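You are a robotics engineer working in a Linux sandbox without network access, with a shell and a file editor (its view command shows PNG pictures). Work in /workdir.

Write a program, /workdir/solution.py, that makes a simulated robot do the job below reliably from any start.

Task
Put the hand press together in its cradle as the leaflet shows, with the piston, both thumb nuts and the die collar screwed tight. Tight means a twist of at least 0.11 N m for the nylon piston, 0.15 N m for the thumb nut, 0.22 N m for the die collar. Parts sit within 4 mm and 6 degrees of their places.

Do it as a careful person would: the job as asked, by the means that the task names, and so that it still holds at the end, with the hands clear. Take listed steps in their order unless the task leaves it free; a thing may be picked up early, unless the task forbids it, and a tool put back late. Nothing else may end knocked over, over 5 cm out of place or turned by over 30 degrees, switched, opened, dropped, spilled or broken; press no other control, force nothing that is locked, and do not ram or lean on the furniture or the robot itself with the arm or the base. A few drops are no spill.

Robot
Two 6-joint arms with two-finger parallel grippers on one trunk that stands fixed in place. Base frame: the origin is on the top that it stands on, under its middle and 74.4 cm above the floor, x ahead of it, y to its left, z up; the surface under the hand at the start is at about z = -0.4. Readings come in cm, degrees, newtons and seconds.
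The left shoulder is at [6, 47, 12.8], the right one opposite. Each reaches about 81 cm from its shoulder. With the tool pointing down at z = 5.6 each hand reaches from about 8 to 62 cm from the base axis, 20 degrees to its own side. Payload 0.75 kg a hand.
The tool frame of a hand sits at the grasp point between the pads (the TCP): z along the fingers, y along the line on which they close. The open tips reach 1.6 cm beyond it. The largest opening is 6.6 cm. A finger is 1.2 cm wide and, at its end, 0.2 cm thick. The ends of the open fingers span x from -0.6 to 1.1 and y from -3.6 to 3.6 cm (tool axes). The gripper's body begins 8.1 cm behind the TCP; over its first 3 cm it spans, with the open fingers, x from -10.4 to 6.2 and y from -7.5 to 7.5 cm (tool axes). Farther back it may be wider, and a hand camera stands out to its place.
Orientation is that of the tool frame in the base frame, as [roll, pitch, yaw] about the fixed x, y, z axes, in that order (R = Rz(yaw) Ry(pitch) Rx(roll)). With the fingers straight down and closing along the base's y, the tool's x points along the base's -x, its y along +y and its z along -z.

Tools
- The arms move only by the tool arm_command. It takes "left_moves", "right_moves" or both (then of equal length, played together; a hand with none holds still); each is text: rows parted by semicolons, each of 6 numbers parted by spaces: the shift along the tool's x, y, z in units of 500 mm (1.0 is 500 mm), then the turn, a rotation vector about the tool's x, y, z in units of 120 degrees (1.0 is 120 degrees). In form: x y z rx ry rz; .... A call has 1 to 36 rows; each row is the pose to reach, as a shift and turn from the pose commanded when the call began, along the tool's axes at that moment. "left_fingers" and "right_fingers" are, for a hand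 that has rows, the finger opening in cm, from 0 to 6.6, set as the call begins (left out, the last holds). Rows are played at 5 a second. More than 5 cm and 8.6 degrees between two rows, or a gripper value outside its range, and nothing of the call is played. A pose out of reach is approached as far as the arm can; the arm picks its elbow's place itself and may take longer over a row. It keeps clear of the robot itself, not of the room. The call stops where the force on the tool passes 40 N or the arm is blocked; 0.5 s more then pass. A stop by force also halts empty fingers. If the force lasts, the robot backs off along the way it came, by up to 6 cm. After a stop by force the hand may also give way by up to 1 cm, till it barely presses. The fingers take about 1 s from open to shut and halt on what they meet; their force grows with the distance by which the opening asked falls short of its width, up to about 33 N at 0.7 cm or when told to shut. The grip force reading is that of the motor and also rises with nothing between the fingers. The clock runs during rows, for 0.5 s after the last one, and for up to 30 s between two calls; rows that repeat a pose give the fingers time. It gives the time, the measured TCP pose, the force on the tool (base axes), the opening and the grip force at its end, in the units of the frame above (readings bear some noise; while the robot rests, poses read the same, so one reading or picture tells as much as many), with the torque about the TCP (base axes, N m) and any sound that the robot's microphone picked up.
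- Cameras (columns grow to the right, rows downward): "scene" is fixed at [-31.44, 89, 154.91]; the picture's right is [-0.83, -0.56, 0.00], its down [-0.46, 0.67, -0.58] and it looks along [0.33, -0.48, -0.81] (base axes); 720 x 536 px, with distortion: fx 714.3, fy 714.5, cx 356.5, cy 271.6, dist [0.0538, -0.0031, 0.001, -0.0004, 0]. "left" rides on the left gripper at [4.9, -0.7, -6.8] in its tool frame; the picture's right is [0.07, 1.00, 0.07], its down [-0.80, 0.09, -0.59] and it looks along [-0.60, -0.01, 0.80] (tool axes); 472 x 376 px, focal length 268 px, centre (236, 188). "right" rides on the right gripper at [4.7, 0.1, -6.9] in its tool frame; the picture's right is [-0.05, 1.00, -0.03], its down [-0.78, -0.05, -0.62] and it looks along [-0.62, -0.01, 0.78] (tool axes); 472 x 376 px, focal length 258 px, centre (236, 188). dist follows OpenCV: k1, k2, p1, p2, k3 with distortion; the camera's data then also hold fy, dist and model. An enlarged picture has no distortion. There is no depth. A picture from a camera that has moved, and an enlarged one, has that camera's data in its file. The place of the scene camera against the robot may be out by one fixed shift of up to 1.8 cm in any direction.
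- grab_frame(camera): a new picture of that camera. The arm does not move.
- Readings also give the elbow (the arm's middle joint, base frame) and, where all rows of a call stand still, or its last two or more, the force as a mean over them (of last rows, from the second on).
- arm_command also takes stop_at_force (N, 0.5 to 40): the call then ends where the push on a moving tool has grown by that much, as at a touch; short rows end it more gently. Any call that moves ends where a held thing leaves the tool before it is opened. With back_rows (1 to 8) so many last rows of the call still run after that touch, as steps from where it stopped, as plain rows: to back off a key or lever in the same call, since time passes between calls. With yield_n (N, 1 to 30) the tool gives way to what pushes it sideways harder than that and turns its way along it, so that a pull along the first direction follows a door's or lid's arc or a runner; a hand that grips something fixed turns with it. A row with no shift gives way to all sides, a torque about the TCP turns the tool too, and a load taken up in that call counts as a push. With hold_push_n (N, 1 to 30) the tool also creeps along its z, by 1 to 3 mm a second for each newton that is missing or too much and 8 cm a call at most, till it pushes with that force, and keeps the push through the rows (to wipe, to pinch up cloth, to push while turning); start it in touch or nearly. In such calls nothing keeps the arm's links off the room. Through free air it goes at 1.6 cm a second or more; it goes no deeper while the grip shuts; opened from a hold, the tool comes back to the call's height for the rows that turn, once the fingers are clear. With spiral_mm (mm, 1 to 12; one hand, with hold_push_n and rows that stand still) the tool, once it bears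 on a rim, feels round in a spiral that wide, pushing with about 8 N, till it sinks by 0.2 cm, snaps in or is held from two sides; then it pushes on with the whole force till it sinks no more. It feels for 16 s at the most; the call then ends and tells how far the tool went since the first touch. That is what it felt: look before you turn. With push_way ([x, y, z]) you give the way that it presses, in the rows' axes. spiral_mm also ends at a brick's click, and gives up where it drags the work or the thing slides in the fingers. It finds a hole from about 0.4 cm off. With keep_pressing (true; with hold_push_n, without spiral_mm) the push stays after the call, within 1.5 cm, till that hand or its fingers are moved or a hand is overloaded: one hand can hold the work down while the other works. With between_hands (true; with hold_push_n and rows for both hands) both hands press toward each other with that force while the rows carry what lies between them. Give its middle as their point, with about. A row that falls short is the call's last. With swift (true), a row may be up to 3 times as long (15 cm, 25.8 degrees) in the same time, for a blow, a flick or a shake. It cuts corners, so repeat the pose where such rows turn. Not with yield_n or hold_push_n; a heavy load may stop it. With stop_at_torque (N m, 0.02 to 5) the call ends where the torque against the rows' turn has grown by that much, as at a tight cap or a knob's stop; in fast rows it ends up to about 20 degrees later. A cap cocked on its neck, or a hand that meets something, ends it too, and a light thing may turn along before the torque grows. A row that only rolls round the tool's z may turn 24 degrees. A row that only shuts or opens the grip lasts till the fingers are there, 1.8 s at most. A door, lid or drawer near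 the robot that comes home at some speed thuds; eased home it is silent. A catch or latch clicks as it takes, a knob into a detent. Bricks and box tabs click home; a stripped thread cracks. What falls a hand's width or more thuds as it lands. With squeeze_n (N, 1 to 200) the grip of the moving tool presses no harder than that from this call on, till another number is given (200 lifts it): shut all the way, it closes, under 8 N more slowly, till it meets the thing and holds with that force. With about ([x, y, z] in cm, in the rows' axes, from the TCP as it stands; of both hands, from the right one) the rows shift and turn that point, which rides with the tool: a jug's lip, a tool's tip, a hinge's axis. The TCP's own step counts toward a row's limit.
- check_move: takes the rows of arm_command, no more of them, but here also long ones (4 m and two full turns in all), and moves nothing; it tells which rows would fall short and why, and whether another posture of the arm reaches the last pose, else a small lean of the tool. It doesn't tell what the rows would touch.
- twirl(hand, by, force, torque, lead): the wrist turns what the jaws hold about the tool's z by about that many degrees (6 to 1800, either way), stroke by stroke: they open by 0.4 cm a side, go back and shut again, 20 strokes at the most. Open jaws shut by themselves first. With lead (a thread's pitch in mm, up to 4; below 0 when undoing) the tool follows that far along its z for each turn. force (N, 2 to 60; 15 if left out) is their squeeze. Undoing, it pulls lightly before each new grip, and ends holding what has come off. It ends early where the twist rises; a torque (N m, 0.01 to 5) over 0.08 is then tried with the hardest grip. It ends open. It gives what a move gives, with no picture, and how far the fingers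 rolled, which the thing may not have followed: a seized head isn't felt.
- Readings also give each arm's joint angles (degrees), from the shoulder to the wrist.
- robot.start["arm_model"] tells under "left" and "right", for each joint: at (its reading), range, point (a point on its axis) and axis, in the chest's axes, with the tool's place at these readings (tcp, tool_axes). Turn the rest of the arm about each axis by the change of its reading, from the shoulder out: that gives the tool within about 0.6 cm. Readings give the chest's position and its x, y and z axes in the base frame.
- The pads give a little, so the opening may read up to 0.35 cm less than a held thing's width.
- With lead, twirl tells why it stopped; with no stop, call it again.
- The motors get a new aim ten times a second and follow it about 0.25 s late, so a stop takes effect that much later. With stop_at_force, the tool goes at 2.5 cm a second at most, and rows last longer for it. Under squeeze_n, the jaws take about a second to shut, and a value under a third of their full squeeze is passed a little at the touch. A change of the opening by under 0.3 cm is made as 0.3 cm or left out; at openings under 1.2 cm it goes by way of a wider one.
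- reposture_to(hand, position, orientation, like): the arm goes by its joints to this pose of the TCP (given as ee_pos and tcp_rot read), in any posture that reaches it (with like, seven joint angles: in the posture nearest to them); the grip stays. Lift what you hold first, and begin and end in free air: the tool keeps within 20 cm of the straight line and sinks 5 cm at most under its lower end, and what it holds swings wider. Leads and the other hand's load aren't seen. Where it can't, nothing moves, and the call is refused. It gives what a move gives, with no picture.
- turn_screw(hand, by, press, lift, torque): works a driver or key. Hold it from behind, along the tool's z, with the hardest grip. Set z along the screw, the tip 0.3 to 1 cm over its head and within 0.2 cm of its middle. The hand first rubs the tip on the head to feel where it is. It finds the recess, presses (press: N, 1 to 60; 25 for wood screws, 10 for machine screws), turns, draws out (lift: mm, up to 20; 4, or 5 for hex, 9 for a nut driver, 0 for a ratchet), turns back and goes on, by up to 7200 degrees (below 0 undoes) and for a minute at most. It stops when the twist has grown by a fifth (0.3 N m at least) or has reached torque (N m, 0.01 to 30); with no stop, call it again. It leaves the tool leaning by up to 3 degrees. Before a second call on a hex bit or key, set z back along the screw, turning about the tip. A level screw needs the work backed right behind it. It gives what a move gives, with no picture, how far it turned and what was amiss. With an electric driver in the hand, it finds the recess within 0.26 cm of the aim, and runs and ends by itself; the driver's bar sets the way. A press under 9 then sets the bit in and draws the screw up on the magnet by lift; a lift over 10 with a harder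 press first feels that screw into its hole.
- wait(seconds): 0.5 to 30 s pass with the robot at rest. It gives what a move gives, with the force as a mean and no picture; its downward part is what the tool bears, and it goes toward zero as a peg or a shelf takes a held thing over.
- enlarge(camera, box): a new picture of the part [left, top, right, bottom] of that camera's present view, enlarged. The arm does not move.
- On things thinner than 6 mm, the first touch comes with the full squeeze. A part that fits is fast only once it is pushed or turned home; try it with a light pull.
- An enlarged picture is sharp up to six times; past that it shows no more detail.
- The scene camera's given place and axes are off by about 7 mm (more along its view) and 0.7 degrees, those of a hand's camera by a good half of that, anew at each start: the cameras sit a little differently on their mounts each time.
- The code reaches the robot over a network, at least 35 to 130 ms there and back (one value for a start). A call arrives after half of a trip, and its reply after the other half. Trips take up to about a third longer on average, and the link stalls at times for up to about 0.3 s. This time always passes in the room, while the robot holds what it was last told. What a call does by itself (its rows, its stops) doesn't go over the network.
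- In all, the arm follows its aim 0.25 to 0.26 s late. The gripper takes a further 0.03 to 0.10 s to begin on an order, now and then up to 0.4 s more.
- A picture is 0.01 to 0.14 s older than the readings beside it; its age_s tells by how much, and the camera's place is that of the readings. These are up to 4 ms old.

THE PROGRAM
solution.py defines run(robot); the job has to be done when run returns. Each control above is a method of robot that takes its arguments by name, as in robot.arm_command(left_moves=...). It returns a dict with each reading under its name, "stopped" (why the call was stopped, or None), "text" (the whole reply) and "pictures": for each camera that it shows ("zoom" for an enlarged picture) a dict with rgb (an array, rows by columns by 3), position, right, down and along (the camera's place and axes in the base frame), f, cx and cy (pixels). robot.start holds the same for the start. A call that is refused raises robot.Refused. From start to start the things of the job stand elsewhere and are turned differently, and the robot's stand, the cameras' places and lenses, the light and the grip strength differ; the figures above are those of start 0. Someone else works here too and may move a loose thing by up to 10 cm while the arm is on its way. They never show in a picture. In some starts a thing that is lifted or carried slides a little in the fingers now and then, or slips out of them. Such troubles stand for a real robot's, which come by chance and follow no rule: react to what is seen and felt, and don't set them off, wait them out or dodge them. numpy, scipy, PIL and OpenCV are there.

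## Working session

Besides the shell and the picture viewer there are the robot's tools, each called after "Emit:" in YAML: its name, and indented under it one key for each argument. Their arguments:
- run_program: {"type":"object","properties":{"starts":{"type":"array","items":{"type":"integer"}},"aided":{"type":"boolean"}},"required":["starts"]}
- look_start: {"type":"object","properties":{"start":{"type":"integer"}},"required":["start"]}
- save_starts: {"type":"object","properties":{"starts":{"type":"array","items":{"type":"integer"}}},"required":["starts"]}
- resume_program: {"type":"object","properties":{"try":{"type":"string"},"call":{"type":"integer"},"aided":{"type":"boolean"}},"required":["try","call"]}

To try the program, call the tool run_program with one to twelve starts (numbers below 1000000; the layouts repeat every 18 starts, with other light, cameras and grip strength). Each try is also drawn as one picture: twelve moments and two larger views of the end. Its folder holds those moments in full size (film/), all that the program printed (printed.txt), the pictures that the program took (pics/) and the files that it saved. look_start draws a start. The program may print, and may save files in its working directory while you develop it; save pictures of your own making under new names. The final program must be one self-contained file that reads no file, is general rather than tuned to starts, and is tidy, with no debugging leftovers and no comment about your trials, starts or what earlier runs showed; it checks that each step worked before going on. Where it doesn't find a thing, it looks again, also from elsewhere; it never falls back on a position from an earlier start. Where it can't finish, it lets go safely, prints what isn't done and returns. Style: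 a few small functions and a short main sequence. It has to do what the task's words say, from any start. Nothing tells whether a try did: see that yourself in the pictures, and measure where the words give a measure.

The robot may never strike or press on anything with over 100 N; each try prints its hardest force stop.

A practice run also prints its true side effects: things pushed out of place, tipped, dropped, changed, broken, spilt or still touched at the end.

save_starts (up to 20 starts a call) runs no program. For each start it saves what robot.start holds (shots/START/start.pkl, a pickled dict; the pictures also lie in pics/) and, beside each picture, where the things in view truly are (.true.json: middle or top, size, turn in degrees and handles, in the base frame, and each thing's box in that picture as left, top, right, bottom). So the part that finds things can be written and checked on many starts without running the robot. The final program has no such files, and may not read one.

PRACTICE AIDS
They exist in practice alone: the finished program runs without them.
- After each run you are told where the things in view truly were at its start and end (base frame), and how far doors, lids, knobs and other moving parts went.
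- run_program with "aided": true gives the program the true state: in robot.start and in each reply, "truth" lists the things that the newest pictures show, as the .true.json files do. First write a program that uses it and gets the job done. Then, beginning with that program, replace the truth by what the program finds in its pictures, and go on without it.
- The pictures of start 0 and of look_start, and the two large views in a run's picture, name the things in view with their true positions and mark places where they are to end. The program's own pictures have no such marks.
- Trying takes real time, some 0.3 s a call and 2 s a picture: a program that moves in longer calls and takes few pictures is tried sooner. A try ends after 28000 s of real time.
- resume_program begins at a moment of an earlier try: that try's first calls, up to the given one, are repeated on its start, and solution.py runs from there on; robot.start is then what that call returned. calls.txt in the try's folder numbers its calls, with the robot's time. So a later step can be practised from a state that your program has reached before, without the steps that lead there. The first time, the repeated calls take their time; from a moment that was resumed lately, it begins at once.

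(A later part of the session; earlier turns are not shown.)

```bash
cd /workdir; ls; wc -l src/*.py dev/*.py exp/*.py; ls runs
```

```text
build.py
dev
exp
mk.sh
pics
runs
shots
solution.py
src
start0
truth_all.py
    94 src/10_geometry.py
   111 src/20_shapes.py
   174 src/30_arm.py
    93 src/40_calibration.py
    89 src/50_fitting.py
   104 src/55_search.py
    28 src/60_planning.py
    41 dev/base.py
    77 dev/core.py
    42 dev/data.py
    38 dev/dims.py
    38 dev/kin.py
    40 dev/kin2.py
    31 dev/kin3.py
    36 dev/kin4.py
    61 dev/lab.py
    81 dev/sfm.py
    92 dev/shape.py
    12 dev/show.py
   693 dev/sol.py
    17 dev/t_all.py
    21 dev/t_big.py
    16 dev/t_board.py
    12 dev/t_cal.py
    15 dev/t_col.py
    16 dev/t_fric.py
    15 dev/t_fric2.py
     9 dev/t_leaf.py
    15 dev/t_ortho.py
    19 dev/t_small.py
    43 exp/e1.py
    16 exp/e2.py
    34 exp/e3.py
    16 exp/e4.py
  2239 total
002_start4
004_start0
005_start0
005_start1
006_start0
007_start108
007_start109
007_start110
007_start111
007_start112
007_start113
007_start114
007_start115
007_start116
008_start117
008_start118
008_start119
008_start120
008_start121
008_start122
008_start123
008_start124
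008_start125
009_start108
010_start108
010_start109
011_start108
012_start108
013_start108
014_start108
```

```bash
cd /workdir; cat src/00* src/10_geometry.py src/20_shapes.py src/30_arm.py
```

```text
"""Puts the hand press together in its cradle.

Lengths are in cm and angles in degrees; a pose is a 4 x 4 matrix in the base frame.
The arms first calibrate themselves on pictures of the bench. Every part is then found,
and measured again in the hand, by fitting its edges to the hand cameras' pictures.
"""
import itertools

import cv2
import numpy as np
from numpy.linalg import inv, norm
from scipy.ndimage import map_coordinates
from scipy.optimize import least_squares
from scipy.spatial import ConvexHull
from scipy.spatial.transform import Rotation

UP = np.array([0.0, 0.0, 1.0])
DOWN = np.diag([-1.0, 1.0, -1.0])


class Trouble(Exception):
    """A step did not work out."""


# ---------------------------------------------------------------- geometry

def pose(place=(0, 0, 0), turn=np.eye(3)):
    T = np.eye(4)
    T[:3, :3], T[:3, 3] = turn, place
    return T


def rot(vector):
    return cv2.Rodrigues(np.radians(np.asarray(vector, float)))[0]


def rx(angle):
    return rot([angle, 0, 0])


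def ry(angle):
    return rot([0, angle, 0])


def rz(angle):
    return rot([0, 0, angle])


def rotvec(T):
    return Rotation.from_matrix(T[:3, :3]).as_rotvec(degrees=True)


def unit(v):
    return np.asarray(v, float) / (norm(v, axis=-1, keepdims=True) + 1e-12)


def apply(T, points):
    return np.asarray(points, float) @ T[:3, :3].T + T[:3, 3]


def moved(T, shift=(0, 0, 0), turn=(0, 0, 0), about=None):
    """The pose turned about a point (its own origin by default) and shifted, in base axes."""
    about = T[:3, 3] if about is None else about
    R = rot(turn)
    return pose(about + shift - R @ about, R) @ T


def raised(T, height):
    return moved(T, UP * height)


def gap(A, B, lever=6):
    """How far two poses are apart, with their turn counted at the end of a lever."""
    return max(norm(A[:3, 3] - B[:3, 3]), lever * np.radians(norm(rotvec(A @ inv(B)))))


def heading(v):
    return np.degrees(np.arctan2(v[1], v[0]))


def wrapped(angle, period=360):
    return (angle + period / 2) % period - period / 2


def tilt(T):
    return np.degrees(np.arccos(np.clip(T[2, 2], -1, 1)))


def swing(a, b):
    """The rotation vector that takes direction a to direction b."""
    axis = np.cross(a, b)
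    return unit(axis) * np.degrees(np.arctan2(norm(axis), a @ b))


# ---------------------------------------------------------------- shapes

def circle(r, z, x=0.0, y=0.0):
    a = np.linspace(0, 2 * np.pi, 28 if r > 0.6 else 12, endpoint=False)
    return np.c_[x + r * np.cos(a), y + r * np.sin(a), np.full(len(a), z)]


def rod(r, low, high, x=0.0, y=0.0):
    return np.vstack([circle(r, low, x, y), circle(r, high, x, y)])


def slab(half_outline, low, high):
    return np.array([(x, s * y, z) for x, y in half_outline for s in (1, -1) for z in (low, high)])


def pair(piece, mirror=(-1, 1, 1)):
    return [piece, piece * mirror]


class Shape:
    """Convex pieces and the rims of their holes (points, piece, facing), with edge samples."""

    def __init__(self, pieces, rims=(), spacing=0.25):
        self.corners = np.vstack(pieces)
        self.middle = (self.corners.min(0) + self.corners.max(0)) / 2
        self.planes, edges = [], []
        for k, points in enumerate(pieces):
            hull = ConvexHull(points)
            normals = hull.equations[:, :3]
            self.planes.append(np.unique(hull.equations.round(5), axis=0))
            for f, (corners, others) in enumerate(zip(hull.simplices, hull.neighbors)):
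                edges += [np.r_[points[corners[c - 1]], points[corners[c - 2]], normals[f], normals[g], k, 0]
                          for c, g in enumerate(others) if g > f and normals[f] @ normals[g] < 0.9999]
        for points, k, facing in rims:
            edges += [np.r_[a, b, UP * facing, UP * facing, k, 1]
                      for a, b in zip(points, np.roll(points, 1, axis=0))]
        edges = np.array(edges)
        length = norm(edges[:, 3:6] - edges[:, :3], axis=1)
        count = np.maximum(1, np.round(length / spacing)).astype(int)
        share = np.concatenate([(np.arange(n) + 0.5) / n for n in count])[:, None]
        start, end, self.side_a, self.side_b, flags = np.hsplit(np.repeat(edges, count, axis=0), [3, 6, 9, 12])
        self.points = start + share * (end - start)
        self.along = unit(end - start)
        self.length = np.repeat(length / count, count)
        self.piece = flags[:, 0]
        self.sharp = ((self.side_a * self.side_b).sum(1) < 0.85) | (flags[:, 1] > 0)

    def hides(self, eye, points, own=-1, margin=0.01):
        hidden = np.zeros(len(points), bool)
        for k, planes in enumerate(self.planes):
            a = planes[:, :3] @ eye + planes[:, 3] - margin
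            b = points @ planes[:, :3].T + planes[:, 3] - margin
            t = a / (a - b + 1e-12)
            enter = np.where(a > 0, np.where(b > 0, 2, t), 0).max(1)
            leave = np.where((a <= 0) & (b > 0), t, 1).min(1)
            hidden |= (enter < leave) & (own != k)
        return hidden

    def visible(self, eye):
        """Indices of the samples that show as edges from this point."""
        sight = unit(eye - self.points)
        a, b = (self.side_a * sight).sum(1), (self.side_b * sight).sum(1)
        k = np.flatnonzero((a * b < 0) | (self.sharp & (a > 0.05) & (b > 0.05)))
        return k[~self.hides(eye, self.points[k], self.piece[k])]

    def distance(self, points):
        return np.min([(points @ p[:, :3].T + p[:, 3]).max(-1) for p in self.planes], axis=0)


BAR = 1.24
BAR_PIECES = [slab([(-7.06, 1.27), (-1.98, 3.2), (1.98, 3.2), (7.06, 1.27)], 0, BAR),
              *pair(slab([(7.06, 1.27), (8.49, 1.05)], 0, BAR)),
              *pair(slab([(8.49, 1.05), (13.39, 1.05), (13.68, 0.76)], 0, BAR))]
POST = np.array([(x, y, z) for x in (10.95, 13.02)
                 for y, z in ((1.17, 2.74), (2.49, 2.74), (2.49, 9.08), (1.44, 9.08), (1.17, 8.35))])
END_STOP = np.vstack([slab([(13.82, 1.89), (14.96, 1.89)], 2.74, 5.15),
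                      slab([(14.08, 1.89), (14.96, 1.89)], 5.15, 5.87)])
STUD_X = 4.9
SHAPES = {
    "cradle": Shape([slab([(-15.6, 5.2), (15.6, 5.2)], 0, 0.42), slab([(-15.08, 4.22), (15.08, 4.22)], 0.42, 2.74),
                     *pair(POST), *pair(POST * (1, -1, 1)), *pair(END_STOP),
                     *pair(slab([(10.95, 1.17), (13.02, 1.17)], 2.74, 4.16))], spacing=0.5),
    "pale bar": Shape(BAR_PIECES + [rod(0.32, BAR, 2.5)], spacing=0.35),
    "dark bar": Shape(BAR_PIECES, [(circle(r, BAR, x), 0, 1) for r, x in ((1.55, 0), (0.38, STUD_X), (0.38, -STUD_X))],
                      spacing=0.35),
    "piston": Shape([rod(1.61, 0, 1.32), np.vstack([rod(1.09, 1.32, 6.4), circle(0.92, 6.6)])],
                    [(circle(0.39, 0), 0, -1)]),
    "barrel": Shape([slab([(-5.93, 0.75), (-1.12, 2.07), (1.12, 2.07), (5.93, 0.75)], 0, 0.33), rod(1.43, 0.33, 6.2),
                     *pair(rod(0.27, 0.33, 2.65, STUD_X))], [(circle(1.15, 6.2), 1, 1), (circle(1.15, 0), 0, -1)]),
    "nut": Shape([rod(0.7, 0, 0.45), rod(1.07, 0.45, 1.49)], [(circle(0.31, 1.49), 1, 1), (circle(0.31, 0), 0, -1)]),
    "die": Shape([rod(1.05, 0, 0.49), rod(1.42, 0.49, 0.87), rod(1.02, 0.87, 1.4)]),
    "collar": Shape([rod(1.92, 0, 1.58)], [(circle(1.1, 1.58), 0, 1), (circle(1.47, 0), 0, -1)]),
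    "board": Shape([slab([(-11.35, 9.95), (11.35, 9.95)], 0, 0.78), rod(0.8, 0.78, 2.3, -1.8, 5), rod(0.27, 0.78, 2.3, 8.1, 5)],
                   spacing=0.5),
    "robot": Shape([rod(6.5, 0, 4), rod(3, 4, 60), *pair(rod(7, 0, 20, 6, 47), (1, -1, 1)),
                    *pair(slab([(-10, 10.5), (16, 10.5)], 0, 1.2) + (0, 47, 0), (1, -1, 1))], spacing=9),
    "leaflet": Shape([np.array([(x, y, z) for x in (-21, 21) for y, z in ((-9.65, 0), (9.65, 0), (5.5, 26.5))])], spacing=1),
}
TINTS = {"barrel": (0.25, 0.25, -0.5), "collar": (0.5, 0.5, -1), "nut": (0.5, 0.5, -1), "piston": (-1.5, 0, 1.7),
         "die": (-1.5, 0, 1.5), "pale bar": (0.1, 0.1, 0.1), "dark bar": (-0.4, -0.4, 0)}
SLACK = {"cradle": [1, 1, 0.2, 0.3, 0.3, 3, 0.05], "board": [1, 1, 0.2, 0.3, 0.3, 3, 0.001],
         "leaflet": [2, 2, 0.2, 0.3, 0.3, 3, 0.001]}
FINGER = Shape([np.array([(x, y, z) for z, xs, thick in ((1.58, (-0.17, 0.85), 0.2), (-6, (-1.55, 2.65), 2.0))
                          for x in xs for y in (0, thick)])], spacing=0.4)
PALM = np.vstack([Shape([slab([(x0, y), (x1, y)], z0, z1)], spacing=1.5).points for x0, x1, y, z0, z1 in (
    (-2.2, 2.2, 7.5, -9.6, -6.8), (-4, 2.5, 3.3, -22, -9.6), (4.2, 6.2, 1, -9, -6.9), (-11.5, -6, 3.6, -14.3, -9.5))])
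FINGER_OUTLINE = np.vstack([np.linspace((-0.2, 0, 1.45), (-0.98, 0, -3), 8),
                            np.linspace((-0.05, 0, 1.58), (0.75, 0, 1.58), 6),
                            np.linspace((0.89, 0.25, 1.3), (1.63, 0.98, -1.6), 8)])


# ---------------------------------------------------------------- arms and cameras

JOINTS = [0, 1, 3, 4, 5, 6]
WIDE = 6.6


def camera_pose(picture):
    axes = np.c_[picture["right"], picture["down"], picture["along"]]
    return pose(picture["position"], Rotation.from_matrix(axes).as_matrix())


def finger_poses(tool, opening):
    return [tool @ pose((0, side * opening / 2, 0), np.diag([1, side, 1])) for side in (1, -1)]


class View:
    """A hand camera's picture with the true poses of the camera and the tool."""

    def __init__(self, arm, picture, rgb):
        self.arm, self.joints, self.opening, self.rgb = arm, arm.joints, arm.opening, rgb
        self.read = camera_pose(picture) @ inv(arm.given_mount)
        f = picture["f"]
        self.lens = np.array([[f, 0, picture["cx"] - 0.5], [0, f, picture["cy"] - 0.5], [0, 0, 1]])
        self.locate()

    def locate(self):
        self.tool = self.arm.correction(self.joints) @ self.read
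        self.camera = self.tool @ self.arm.mount
        self.eye = self.camera[:3, 3]
        self.matrix = self.lens @ inv(self.camera)[:3]

    def project(self, points):
        p = points @ self.matrix[:, :3].T + self.matrix[:, 3]
        return p[..., :2] / np.maximum(p[..., 2:], 0.5)

    def shows(self, points):
        """Which points lie in the picture and not behind a finger."""
        u = self.project(points)
        shown = (u > 3).all(1) & (u < np.array(self.rgb.shape[1::-1]) - 4).all(1)
        for T in finger_poses(self.tool, self.opening):
            shown &= ~FINGER.hides(apply(inv(T), self.eye), apply(inv(T), points), margin=0.08)
        return shown

    def flattened(self, image, corner, cell, size):
        """The image laid on a level grid that begins at corner, and where it is valid."""
        H = self.matrix @ np.array([[cell, 0, corner[0]], [0, cell, corner[1]], [0, 0, corner[2]], [0, 0, 1]])
        clear = np.ones(self.rgb.shape[:2], np.uint8)
        for T in finger_poses(self.tool, self.opening):
            outline = cv2.convexHull(self.project(apply(T, FINGER.points)).astype(np.int32))
            cv2.fillConvexPoly(clear, outline, 0)
            cv2.polylines(clear, [outline], True, 0, 16)
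        flat, valid = (cv2.warpPerspective(a, H, size, flags=cv2.INTER_LINEAR | cv2.WARP_INVERSE_MAP)
                       for a in (image, clear))
        ahead = H[2, 0] * np.arange(size[0]) + H[2, 1] * np.arange(size[1])[:, None] + H[2, 2] > 1
        return flat, (valid > 0) & ahead


class Arm:
    """One arm. Its joints and its camera are not quite where they read; `errors` holds by how much."""

    def __init__(self, robot, side):
        self.robot, self.side = robot, side
        self.sign = 1 if side == "left" else -1
        model, chest = robot.start["arm_model"][side], np.array(robot.start["chest position"])
        self.rest, self.limits = np.array(model["at"])[JOINTS], np.array(model["range"])[JOINTS]
        self.axes, self.pivots = unit(np.array(model["axis"])[JOINTS]), np.array(model["point"])[JOINTS] + chest
        self.rest_tool = pose(model["tcp"] + chest, Rotation.from_matrix(np.transpose(model["tool_axes"])).as_matrix())
        self.errors = np.zeros(12)
        self.take(robot.start)
        picture = robot.start["pictures"][side]
        self.given_mount = inv(self.read) @ camera_pose(picture)
        self.focal, self.frame = picture["f"], np.array(picture["rgb"].shape[1::-1])

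    def take(self, reply):
        angles = Rotation.from_euler("xyz", reply[self.side + "_tcp_rot"], degrees=True)
        self.read = pose(reply[self.side + "_ee_pos"], angles.as_matrix())
        self.joints = np.array(reply[self.side + "_joint angles"])[JOINTS]
        self.opening = reply[self.side + "_opening"]
        self.reply = reply
        return reply

    @property
    def tool(self):
        return self.correction(self.joints) @ self.read

    @property
    def mount(self):
        return pose(self.errors[6:9], rot(self.errors[9:])) @ self.given_mount

    def chain(self, joints):
        T, axes, pivots = np.eye(4), [], []
        for axis, pivot, angle in zip(self.axes, self.pivots, joints - self.rest):
            axes.append(T[:3, :3] @ axis)
            pivots.append(apply(T, pivot))
            T = T @ moved(np.eye(4), turn=axis * angle, about=pivot)
        return T @ self.rest_tool, np.array(axes), np.array(pivots)

    def correction(self, joints):
        """From the tool pose that is read to the true one."""
        return self.chain(joints + self.errors[:6])[0] @ inv(self.chain(joints)[0])

    def solve(self, target, spare=8):
        """Joint readings for a true tool pose, or None if it is out of reach."""
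        joints = np.array([0, 0, 90, 0, 90, 0.0])
        bearing = heading(target[:3, 3] - self.pivots[0])
        joints[0] = -self.sign * bearing
        joints[5] = self.sign * wrapped(heading(-target[:3, 0]) - bearing)
        for _ in range(25):
            T, axes, pivots = self.chain(joints)
            miss = np.r_[target[:3, 3] - T[:3, 3], 0.3 * rotvec(target @ inv(T))]
            if norm(miss) < 0.003:
                joints -= self.errors[:6]
                inside = (joints > self.limits[:, 0] + spare) & (joints < self.limits[:, 1] - spare)
                return joints if inside.all() and joints[4] > 15 else None
            J = np.r_[np.radians(np.cross(axes, T[:3, 3] - pivots)).T, 0.3 * axes.T]
            step = np.linalg.solve(J.T @ J + 1e-4 * np.eye(6), J.T @ miss)
            joints += step * min(1, 25 / abs(step).max())
        return None

    def play(self, steps, opening=None, **options):
        """One arm command; the steps are poses as seen from the tool."""
        rows = "; ".join(" ".join(f"{v:.6f}" for v in np.r_[T[:3, 3] / 50, rotvec(T) / 120]) for T in steps)
        if opening is not None:
            options[self.side + "_fingers"] = float(np.clip(opening, 0, WIDE))
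        return self.take(self.robot.arm_command(**{self.side + "_moves": rows}, **options))

    def move(self, target, opening=None, pace=2.0, **options):
        """Straight to a true tool pose, by at most pace cm a row."""
        joints = self.solve(target, spare=0)
        step = inv(self.read) @ inv(self.correction(self.joints if joints is None else joints)) @ target
        count = int(np.clip(np.ceil(max(norm(step[:3, 3]) / pace, norm(rotvec(step)) / 6)), 1, 35))
        shares = [*np.arange(1, count + 1) / count, 1]
        return self.play([pose(step[:3, 3] * k, rot(rotvec(step) * k)) for k in shares], opening, **options)

    def settle(self, target, tolerance=0.04, **options):
        """The soft joints stop short, so the rest of the way is asked for again."""
        for _ in range(5):
            if self.move(target, **options)["stopped"] or gap(self.tool, target) < tolerance:
                break
        return self.reply

    def route(self, start, end):
        """The tool poses on the way between two sets of joint readings."""
        count = int(2 + max(abs(end - start)[:3].max() / 3, (abs(end - start)[3:].sum() + abs(end - start)[0]) / 7))
        return [self.chain(start + k * (end - start))[0] for k in np.linspace(0, 1, count)]

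    def travel(self, joints, opening=None):
        """Through free air to these joint readings."""
        poses = self.route(self.joints, joints)
        for k in range(0, len(poses) - 1, 24):
            steps = [inv(poses[k]) @ T for T in poses[k + 1:k + 25]]
            if self.play(steps + steps[-1:], opening)["stopped"]:
                raise Trouble(f"the {self.side} arm was stopped on its way")

    def grip(self, opening):
        return self.play([np.eye(4)] * 2, opening)

    def picture(self, box):
        return self.robot.enlarge(camera=self.side, box=[float(b) for b in box])["pictures"]["zoom"]

    def wide_view(self):
        """The whole field of view at twice the sharpness."""
        w, h = self.frame // 2
        tiles = [[self.picture((i * w, j * h, i * w + w, j * h + h)) for i in (0, 1)] for j in (0, 1)]
        return View(self, tiles[0][0], np.vstack([np.hstack([t["rgb"] for t in row]) for row in tiles]))

    def close_view(self, point, radius):
        p = apply(inv(self.tool @ self.mount), point)
        half = self.frame / 2 * np.clip(self.focal * radius / max(p[2], 1) / (self.frame[1] / 2), 1 / 6, 1)
        middle = np.clip(self.frame / 2 + self.focal * p[:2] / max(p[2], 1), half, self.frame - half)
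        picture = self.picture(np.r_[middle - half, middle + half])
        return View(self, picture, picture["rgb"])

cat: 'src/00*': No such file or directory
```

```bash
cd /workdir; cat src/40_calibration.py src/50_fitting.py
```

```text
# ---------------------------------------------------------------- calibration

def log_image(rgb, blur):
    return cv2.GaussianBlur(np.log(rgb.astype(np.float32) + 12), (0, 0), blur)


def bench_marks(view, cell=0.06, size=800):
    """Specks on the bench: their rough places, their rays in the camera, their descriptors."""
    middle = view.eye[:2] + 8 * unit(view.camera[:2, 2])
    corner = np.r_[middle - cell * size / 2, 0]
    flat, valid = view.flattened(log_image(view.rgb, 0.8).mean(2), corner, cell, (size, size))
    detail = np.clip(128 + 600 * (flat - cv2.GaussianBlur(flat, (0, 0), 12)), 0, 255).astype(np.uint8)
    mask = cv2.erode(valid.astype(np.uint8), np.ones((15, 15)))
    keys, descriptors = cv2.SIFT_create(contrastThreshold=0.02).detectAndCompute(detail, mask)
    best = np.argsort([-key.response for key in keys])[:1200]
    places = corner + cell * np.array([(*keys[k].pt, 0) for k in best]).reshape(-1, 3)
    return places, unit(apply(inv(view.camera), places)), descriptors[best] if len(best) else None


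def shared_marks(views):
    """Rows of (view, other view, ray, other ray) for specks that two pictures share."""
    marks, rows = [bench_marks(view) for view in views], []
    for i, j in itertools.combinations(range(len(views)), 2):
        (place_i, ray_i, look_i), (place_j, ray_j, look_j) = marks[i], marks[j]
        if norm(views[i].eye - views[j].eye) > 36 or min(len(place_i), len(place_j)) < 20:
            continue
        found = [(a.queryIdx, a.trainIdx) for a, b in cv2.BFMatcher().knnMatch(look_i, look_j, k=2)
                 if a.distance < 0.75 * b.distance and norm(place_i[a.queryIdx] - place_j[a.trainIdx]) < 10]
        if len(found) < 12:
            continue
        a, b = np.transpose(found)
        good = cv2.findHomography(place_i[a, :2], place_j[b, :2], cv2.RANSAC, 0.15)[1].ravel() > 0
        if good.sum() >= 12:
            rows += [np.r_[i, j, ray_i[u], ray_j[v]] for u, v in zip(a[good][:60], b[good][:60])]
    return np.array(rows)


def finger_outline(views):
    """The signed distance in pixels from the outline of the open fingers, which all these pictures share."""
    grey = np.percentile([cv2.cvtColor(view.rgb, cv2.COLOR_RGB2GRAY) for view in views], 65, axis=0)
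    grey = cv2.GaussianBlur(grey.astype(np.float32), (0, 0), 1)
    near = np.ones((25, 25))
    dark, light = cv2.erode(grey, near), cv2.dilate(grey, near)
    finger = np.where(light - dark > 25, grey < (dark + light) / 2, grey < 70).astype(np.uint8)
    outside, inside = (cv2.distanceTransform(m, cv2.DIST_L2, cv2.DIST_MASK_PRECISE) for m in (1 - finger, finger))
    return cv2.GaussianBlur(np.where(finger, 0.5 - inside, outside - 0.5), (0, 0), 1)


def finger_misses(view, outline):
    points = np.vstack([apply(T, FINGER_OUTLINE) for T in finger_poses(view.tool, view.opening)])
    return map_coordinates(outline, view.project(points).T[::-1], order=1, mode="nearest")


def tamed(misses, tolerance):
    return np.sign(misses) * tolerance * np.sqrt(np.log1p((misses / tolerance) ** 2))


def calibrate(arms, views):
    """Sets the arms' errors so that the pictures agree on the bench top, and returns its height."""
    rows = shared_marks(views)
    if len(rows) < 500:
        raise Trouble("the bench shows too few marks to calibrate the arms")
    i, j = rows[:, :2].T.astype(int)
    own = [[view for view in views if view.arm is arm] for arm in arms]
    outlines = [finger_outline(v) for v in own]
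    usual = np.r_[np.tile([1, 1, 1, 3, 3, 3, 0.5, 0.5, 0.5, 0.4, 0.4, 0.3], len(arms)), 1]

    def misses(x, tolerance):
        for arm, errors in zip(arms, x[:-1].reshape(-1, 12)):
            arm.errors = errors
        for view in views:
            view.locate()
        cameras = np.array([view.camera for view in views])
        spots, ranges = [], 0
        for k, rays in ((i, rows[:, 2:5]), (j, rows[:, 5:8])):
            rays = np.einsum("nab,nb->na", cameras[k, :3, :3], rays)
            reach = (x[-1] - cameras[k, 2, 3]) / rays[:, 2]
            spots.append(cameras[k, :2, 3] + reach[:, None] * rays[:, :2])
            ranges = ranges - reach / rays[:, 2]
        across = unit(np.cross(cameras[j, :3, 3] - cameras[i, :3, 3], rays)[:, :2])
        gap = (spots[1] - spots[0]) * 1000 / ranges[:, None]
        off = np.r_[(gap * across).sum(1), (gap * across[:, ::-1] * (1, -1)).sum(1)]
        fingers = np.concatenate([finger_misses(v[0], outline) for v, outline in zip(own, outlines)])
        return np.r_[tamed(off, tolerance), 3 * tamed(fingers, 2 * tolerance), 3 * x / usual]

    x = np.zeros(len(usual))
    for tolerance in (20, 3, 0.8):
        x = least_squares(misses, x, args=(tolerance,), max_nfev=15).x
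    if np.median(abs(misses(x, 0.8))) > 1:
        raise Trouble("the arms' calibration does not settle")
    return x[-1]


# ---------------------------------------------------------------- fitting shapes to pictures

STEPS = np.arange(-12, 13)


class Thing:
    """A shape at a pose. `match` tells how well its edges showed in the last fit, from 0 to 1."""

    def __init__(self, name, T, size, match=0.0):
        self.name, self.shape, self.pose, self.size, self.match = name, SHAPES[name], T, size, match

    def at(self, T):
        return Thing(self.name, T, self.size, self.match)

    def outer(self, points):
        return apply(self.pose, np.asarray(points) * self.size)

    def inner(self, points):
        return apply(inv(self.pose), points) / self.size

    @property
    def middle(self):
        return self.outer(self.shape.middle)

    def distance(self, points):
        return self.shape.distance(self.inner(points)) * self.size

    def edges(self, view, others):
        """The edge samples that the view shows: their places, directions and lengths."""
        k = self.shape.visible(self.inner(view.eye))
        k = k[view.shows(self.outer(self.shape.points[k]))]
        for other in others:
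            k = k[~other.shape.hides(other.inner(view.eye), other.inner(self.outer(self.shape.points[k])), margin=-0.03)]
        return self.outer(self.shape.points[k]), self.shape.along[k] @ self.pose[:3, :3].T, self.shape.length[k]


def edge_peaks(view, points, along, reach):
    """Searches the picture across each edge. In search steps: the shift per cm, the peaks, their strength."""
    u = view.project(points)
    tangent = unit(view.project(points + 0.01 * along) - u)
    normal = tangent[:, ::-1] * (1, -1)
    depth = points @ view.matrix[2, :3] + view.matrix[2, 3]
    step = max(0.7, reach * view.lens[0, 0] / np.median(depth) / 10)
    low, high = np.maximum(u.min(0) - 16 * step, 0).astype(int), (u.max(0) + 16 * step).astype(int)
    image = log_image(view.rgb[low[1]:high[1], low[0]:high[0]], max(0.7, 0.6 * step))
    lines = (u - low)[:, None] + step * STEPS[:, None] * normal[:, None]
    profile = sum(cv2.remap(image, (lines + step * k * tangent[:, None]).astype(np.float32), None, cv2.INTER_LINEAR,
                            borderMode=cv2.BORDER_REPLICATE) for k in (-1.5, 0, 1.5)) / 3
    slope = norm(profile[:, 2:] - profile[:, :-2], axis=2)
    before, here, after = slope[:, :-2], slope[:, 1:-1], slope[:, 2:]
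    peaks = STEPS[2:-2] + np.clip((after - before) / (4 * here - 2 * before - 2 * after + 1e-6), -0.5, 0.5)
    strength = np.where((here >= before) & (here > after), here ** 2 / (here ** 2 + 0.1 ** 2), 0)
    shift = normal @ view.matrix[:2, :3] - (normal * u).sum(1)[:, None] * view.matrix[2, :3]
    return shift / (depth[:, None] * step), peaks, strength


def fit(thing, views, slack, reaches, others=(), frame=None):
    """The thing moved onto the pictures' edges.

    slack says how far it may plausibly shift, turn and grow, along and about the axes of frame.
    """
    frame = pose(thing.middle) if frame is None else frame
    axes, x, stiffness = frame[:3, :3], np.zeros(7), 1 / np.square(slack)
    now = thing.at(thing.pose)
    for reach in reaches:
        rows, centre = [], frame[:3, 3] + axes @ x[:3]
        for view in views:
            points, along, length = now.edges(view, others)
            if len(points) > 8:
                shift, peaks, strength = edge_peaks(view, points, along, reach)
                J = np.c_[shift @ axes, np.radians(np.cross(points - centre, shift)) @ axes,
                          (shift * (points - now.pose[:3, 3])).sum(1)]
                rows.append((J, peaks, strength, length))
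        if not rows:
            return Thing(thing.name, thing.pose, thing.size)
        J, peaks, strength, length = map(np.concatenate, zip(*rows))
        change = np.zeros(7)
        for spread in (5, 4, 3, 2.5, 2, 1.5, 1.5):
            pull = strength * np.exp(-0.5 * ((peaks - (J @ change)[:, None]) / spread) ** 2)
            total = pull.sum(1) + 1e-9
            weighted = J.T * (length * total / (total + 0.3) / spread)
            change = np.linalg.solve(weighted @ J + np.diag(stiffness),
                                     weighted @ ((pull * peaks).sum(1) / total) - stiffness * x)
        x += change
        now = Thing(thing.name, moved(now.pose, axes @ change[:3], axes @ change[3:6], centre),
                    now.size * (1 + change[6]), np.average(pull.max(1), weights=length))
    return now
```

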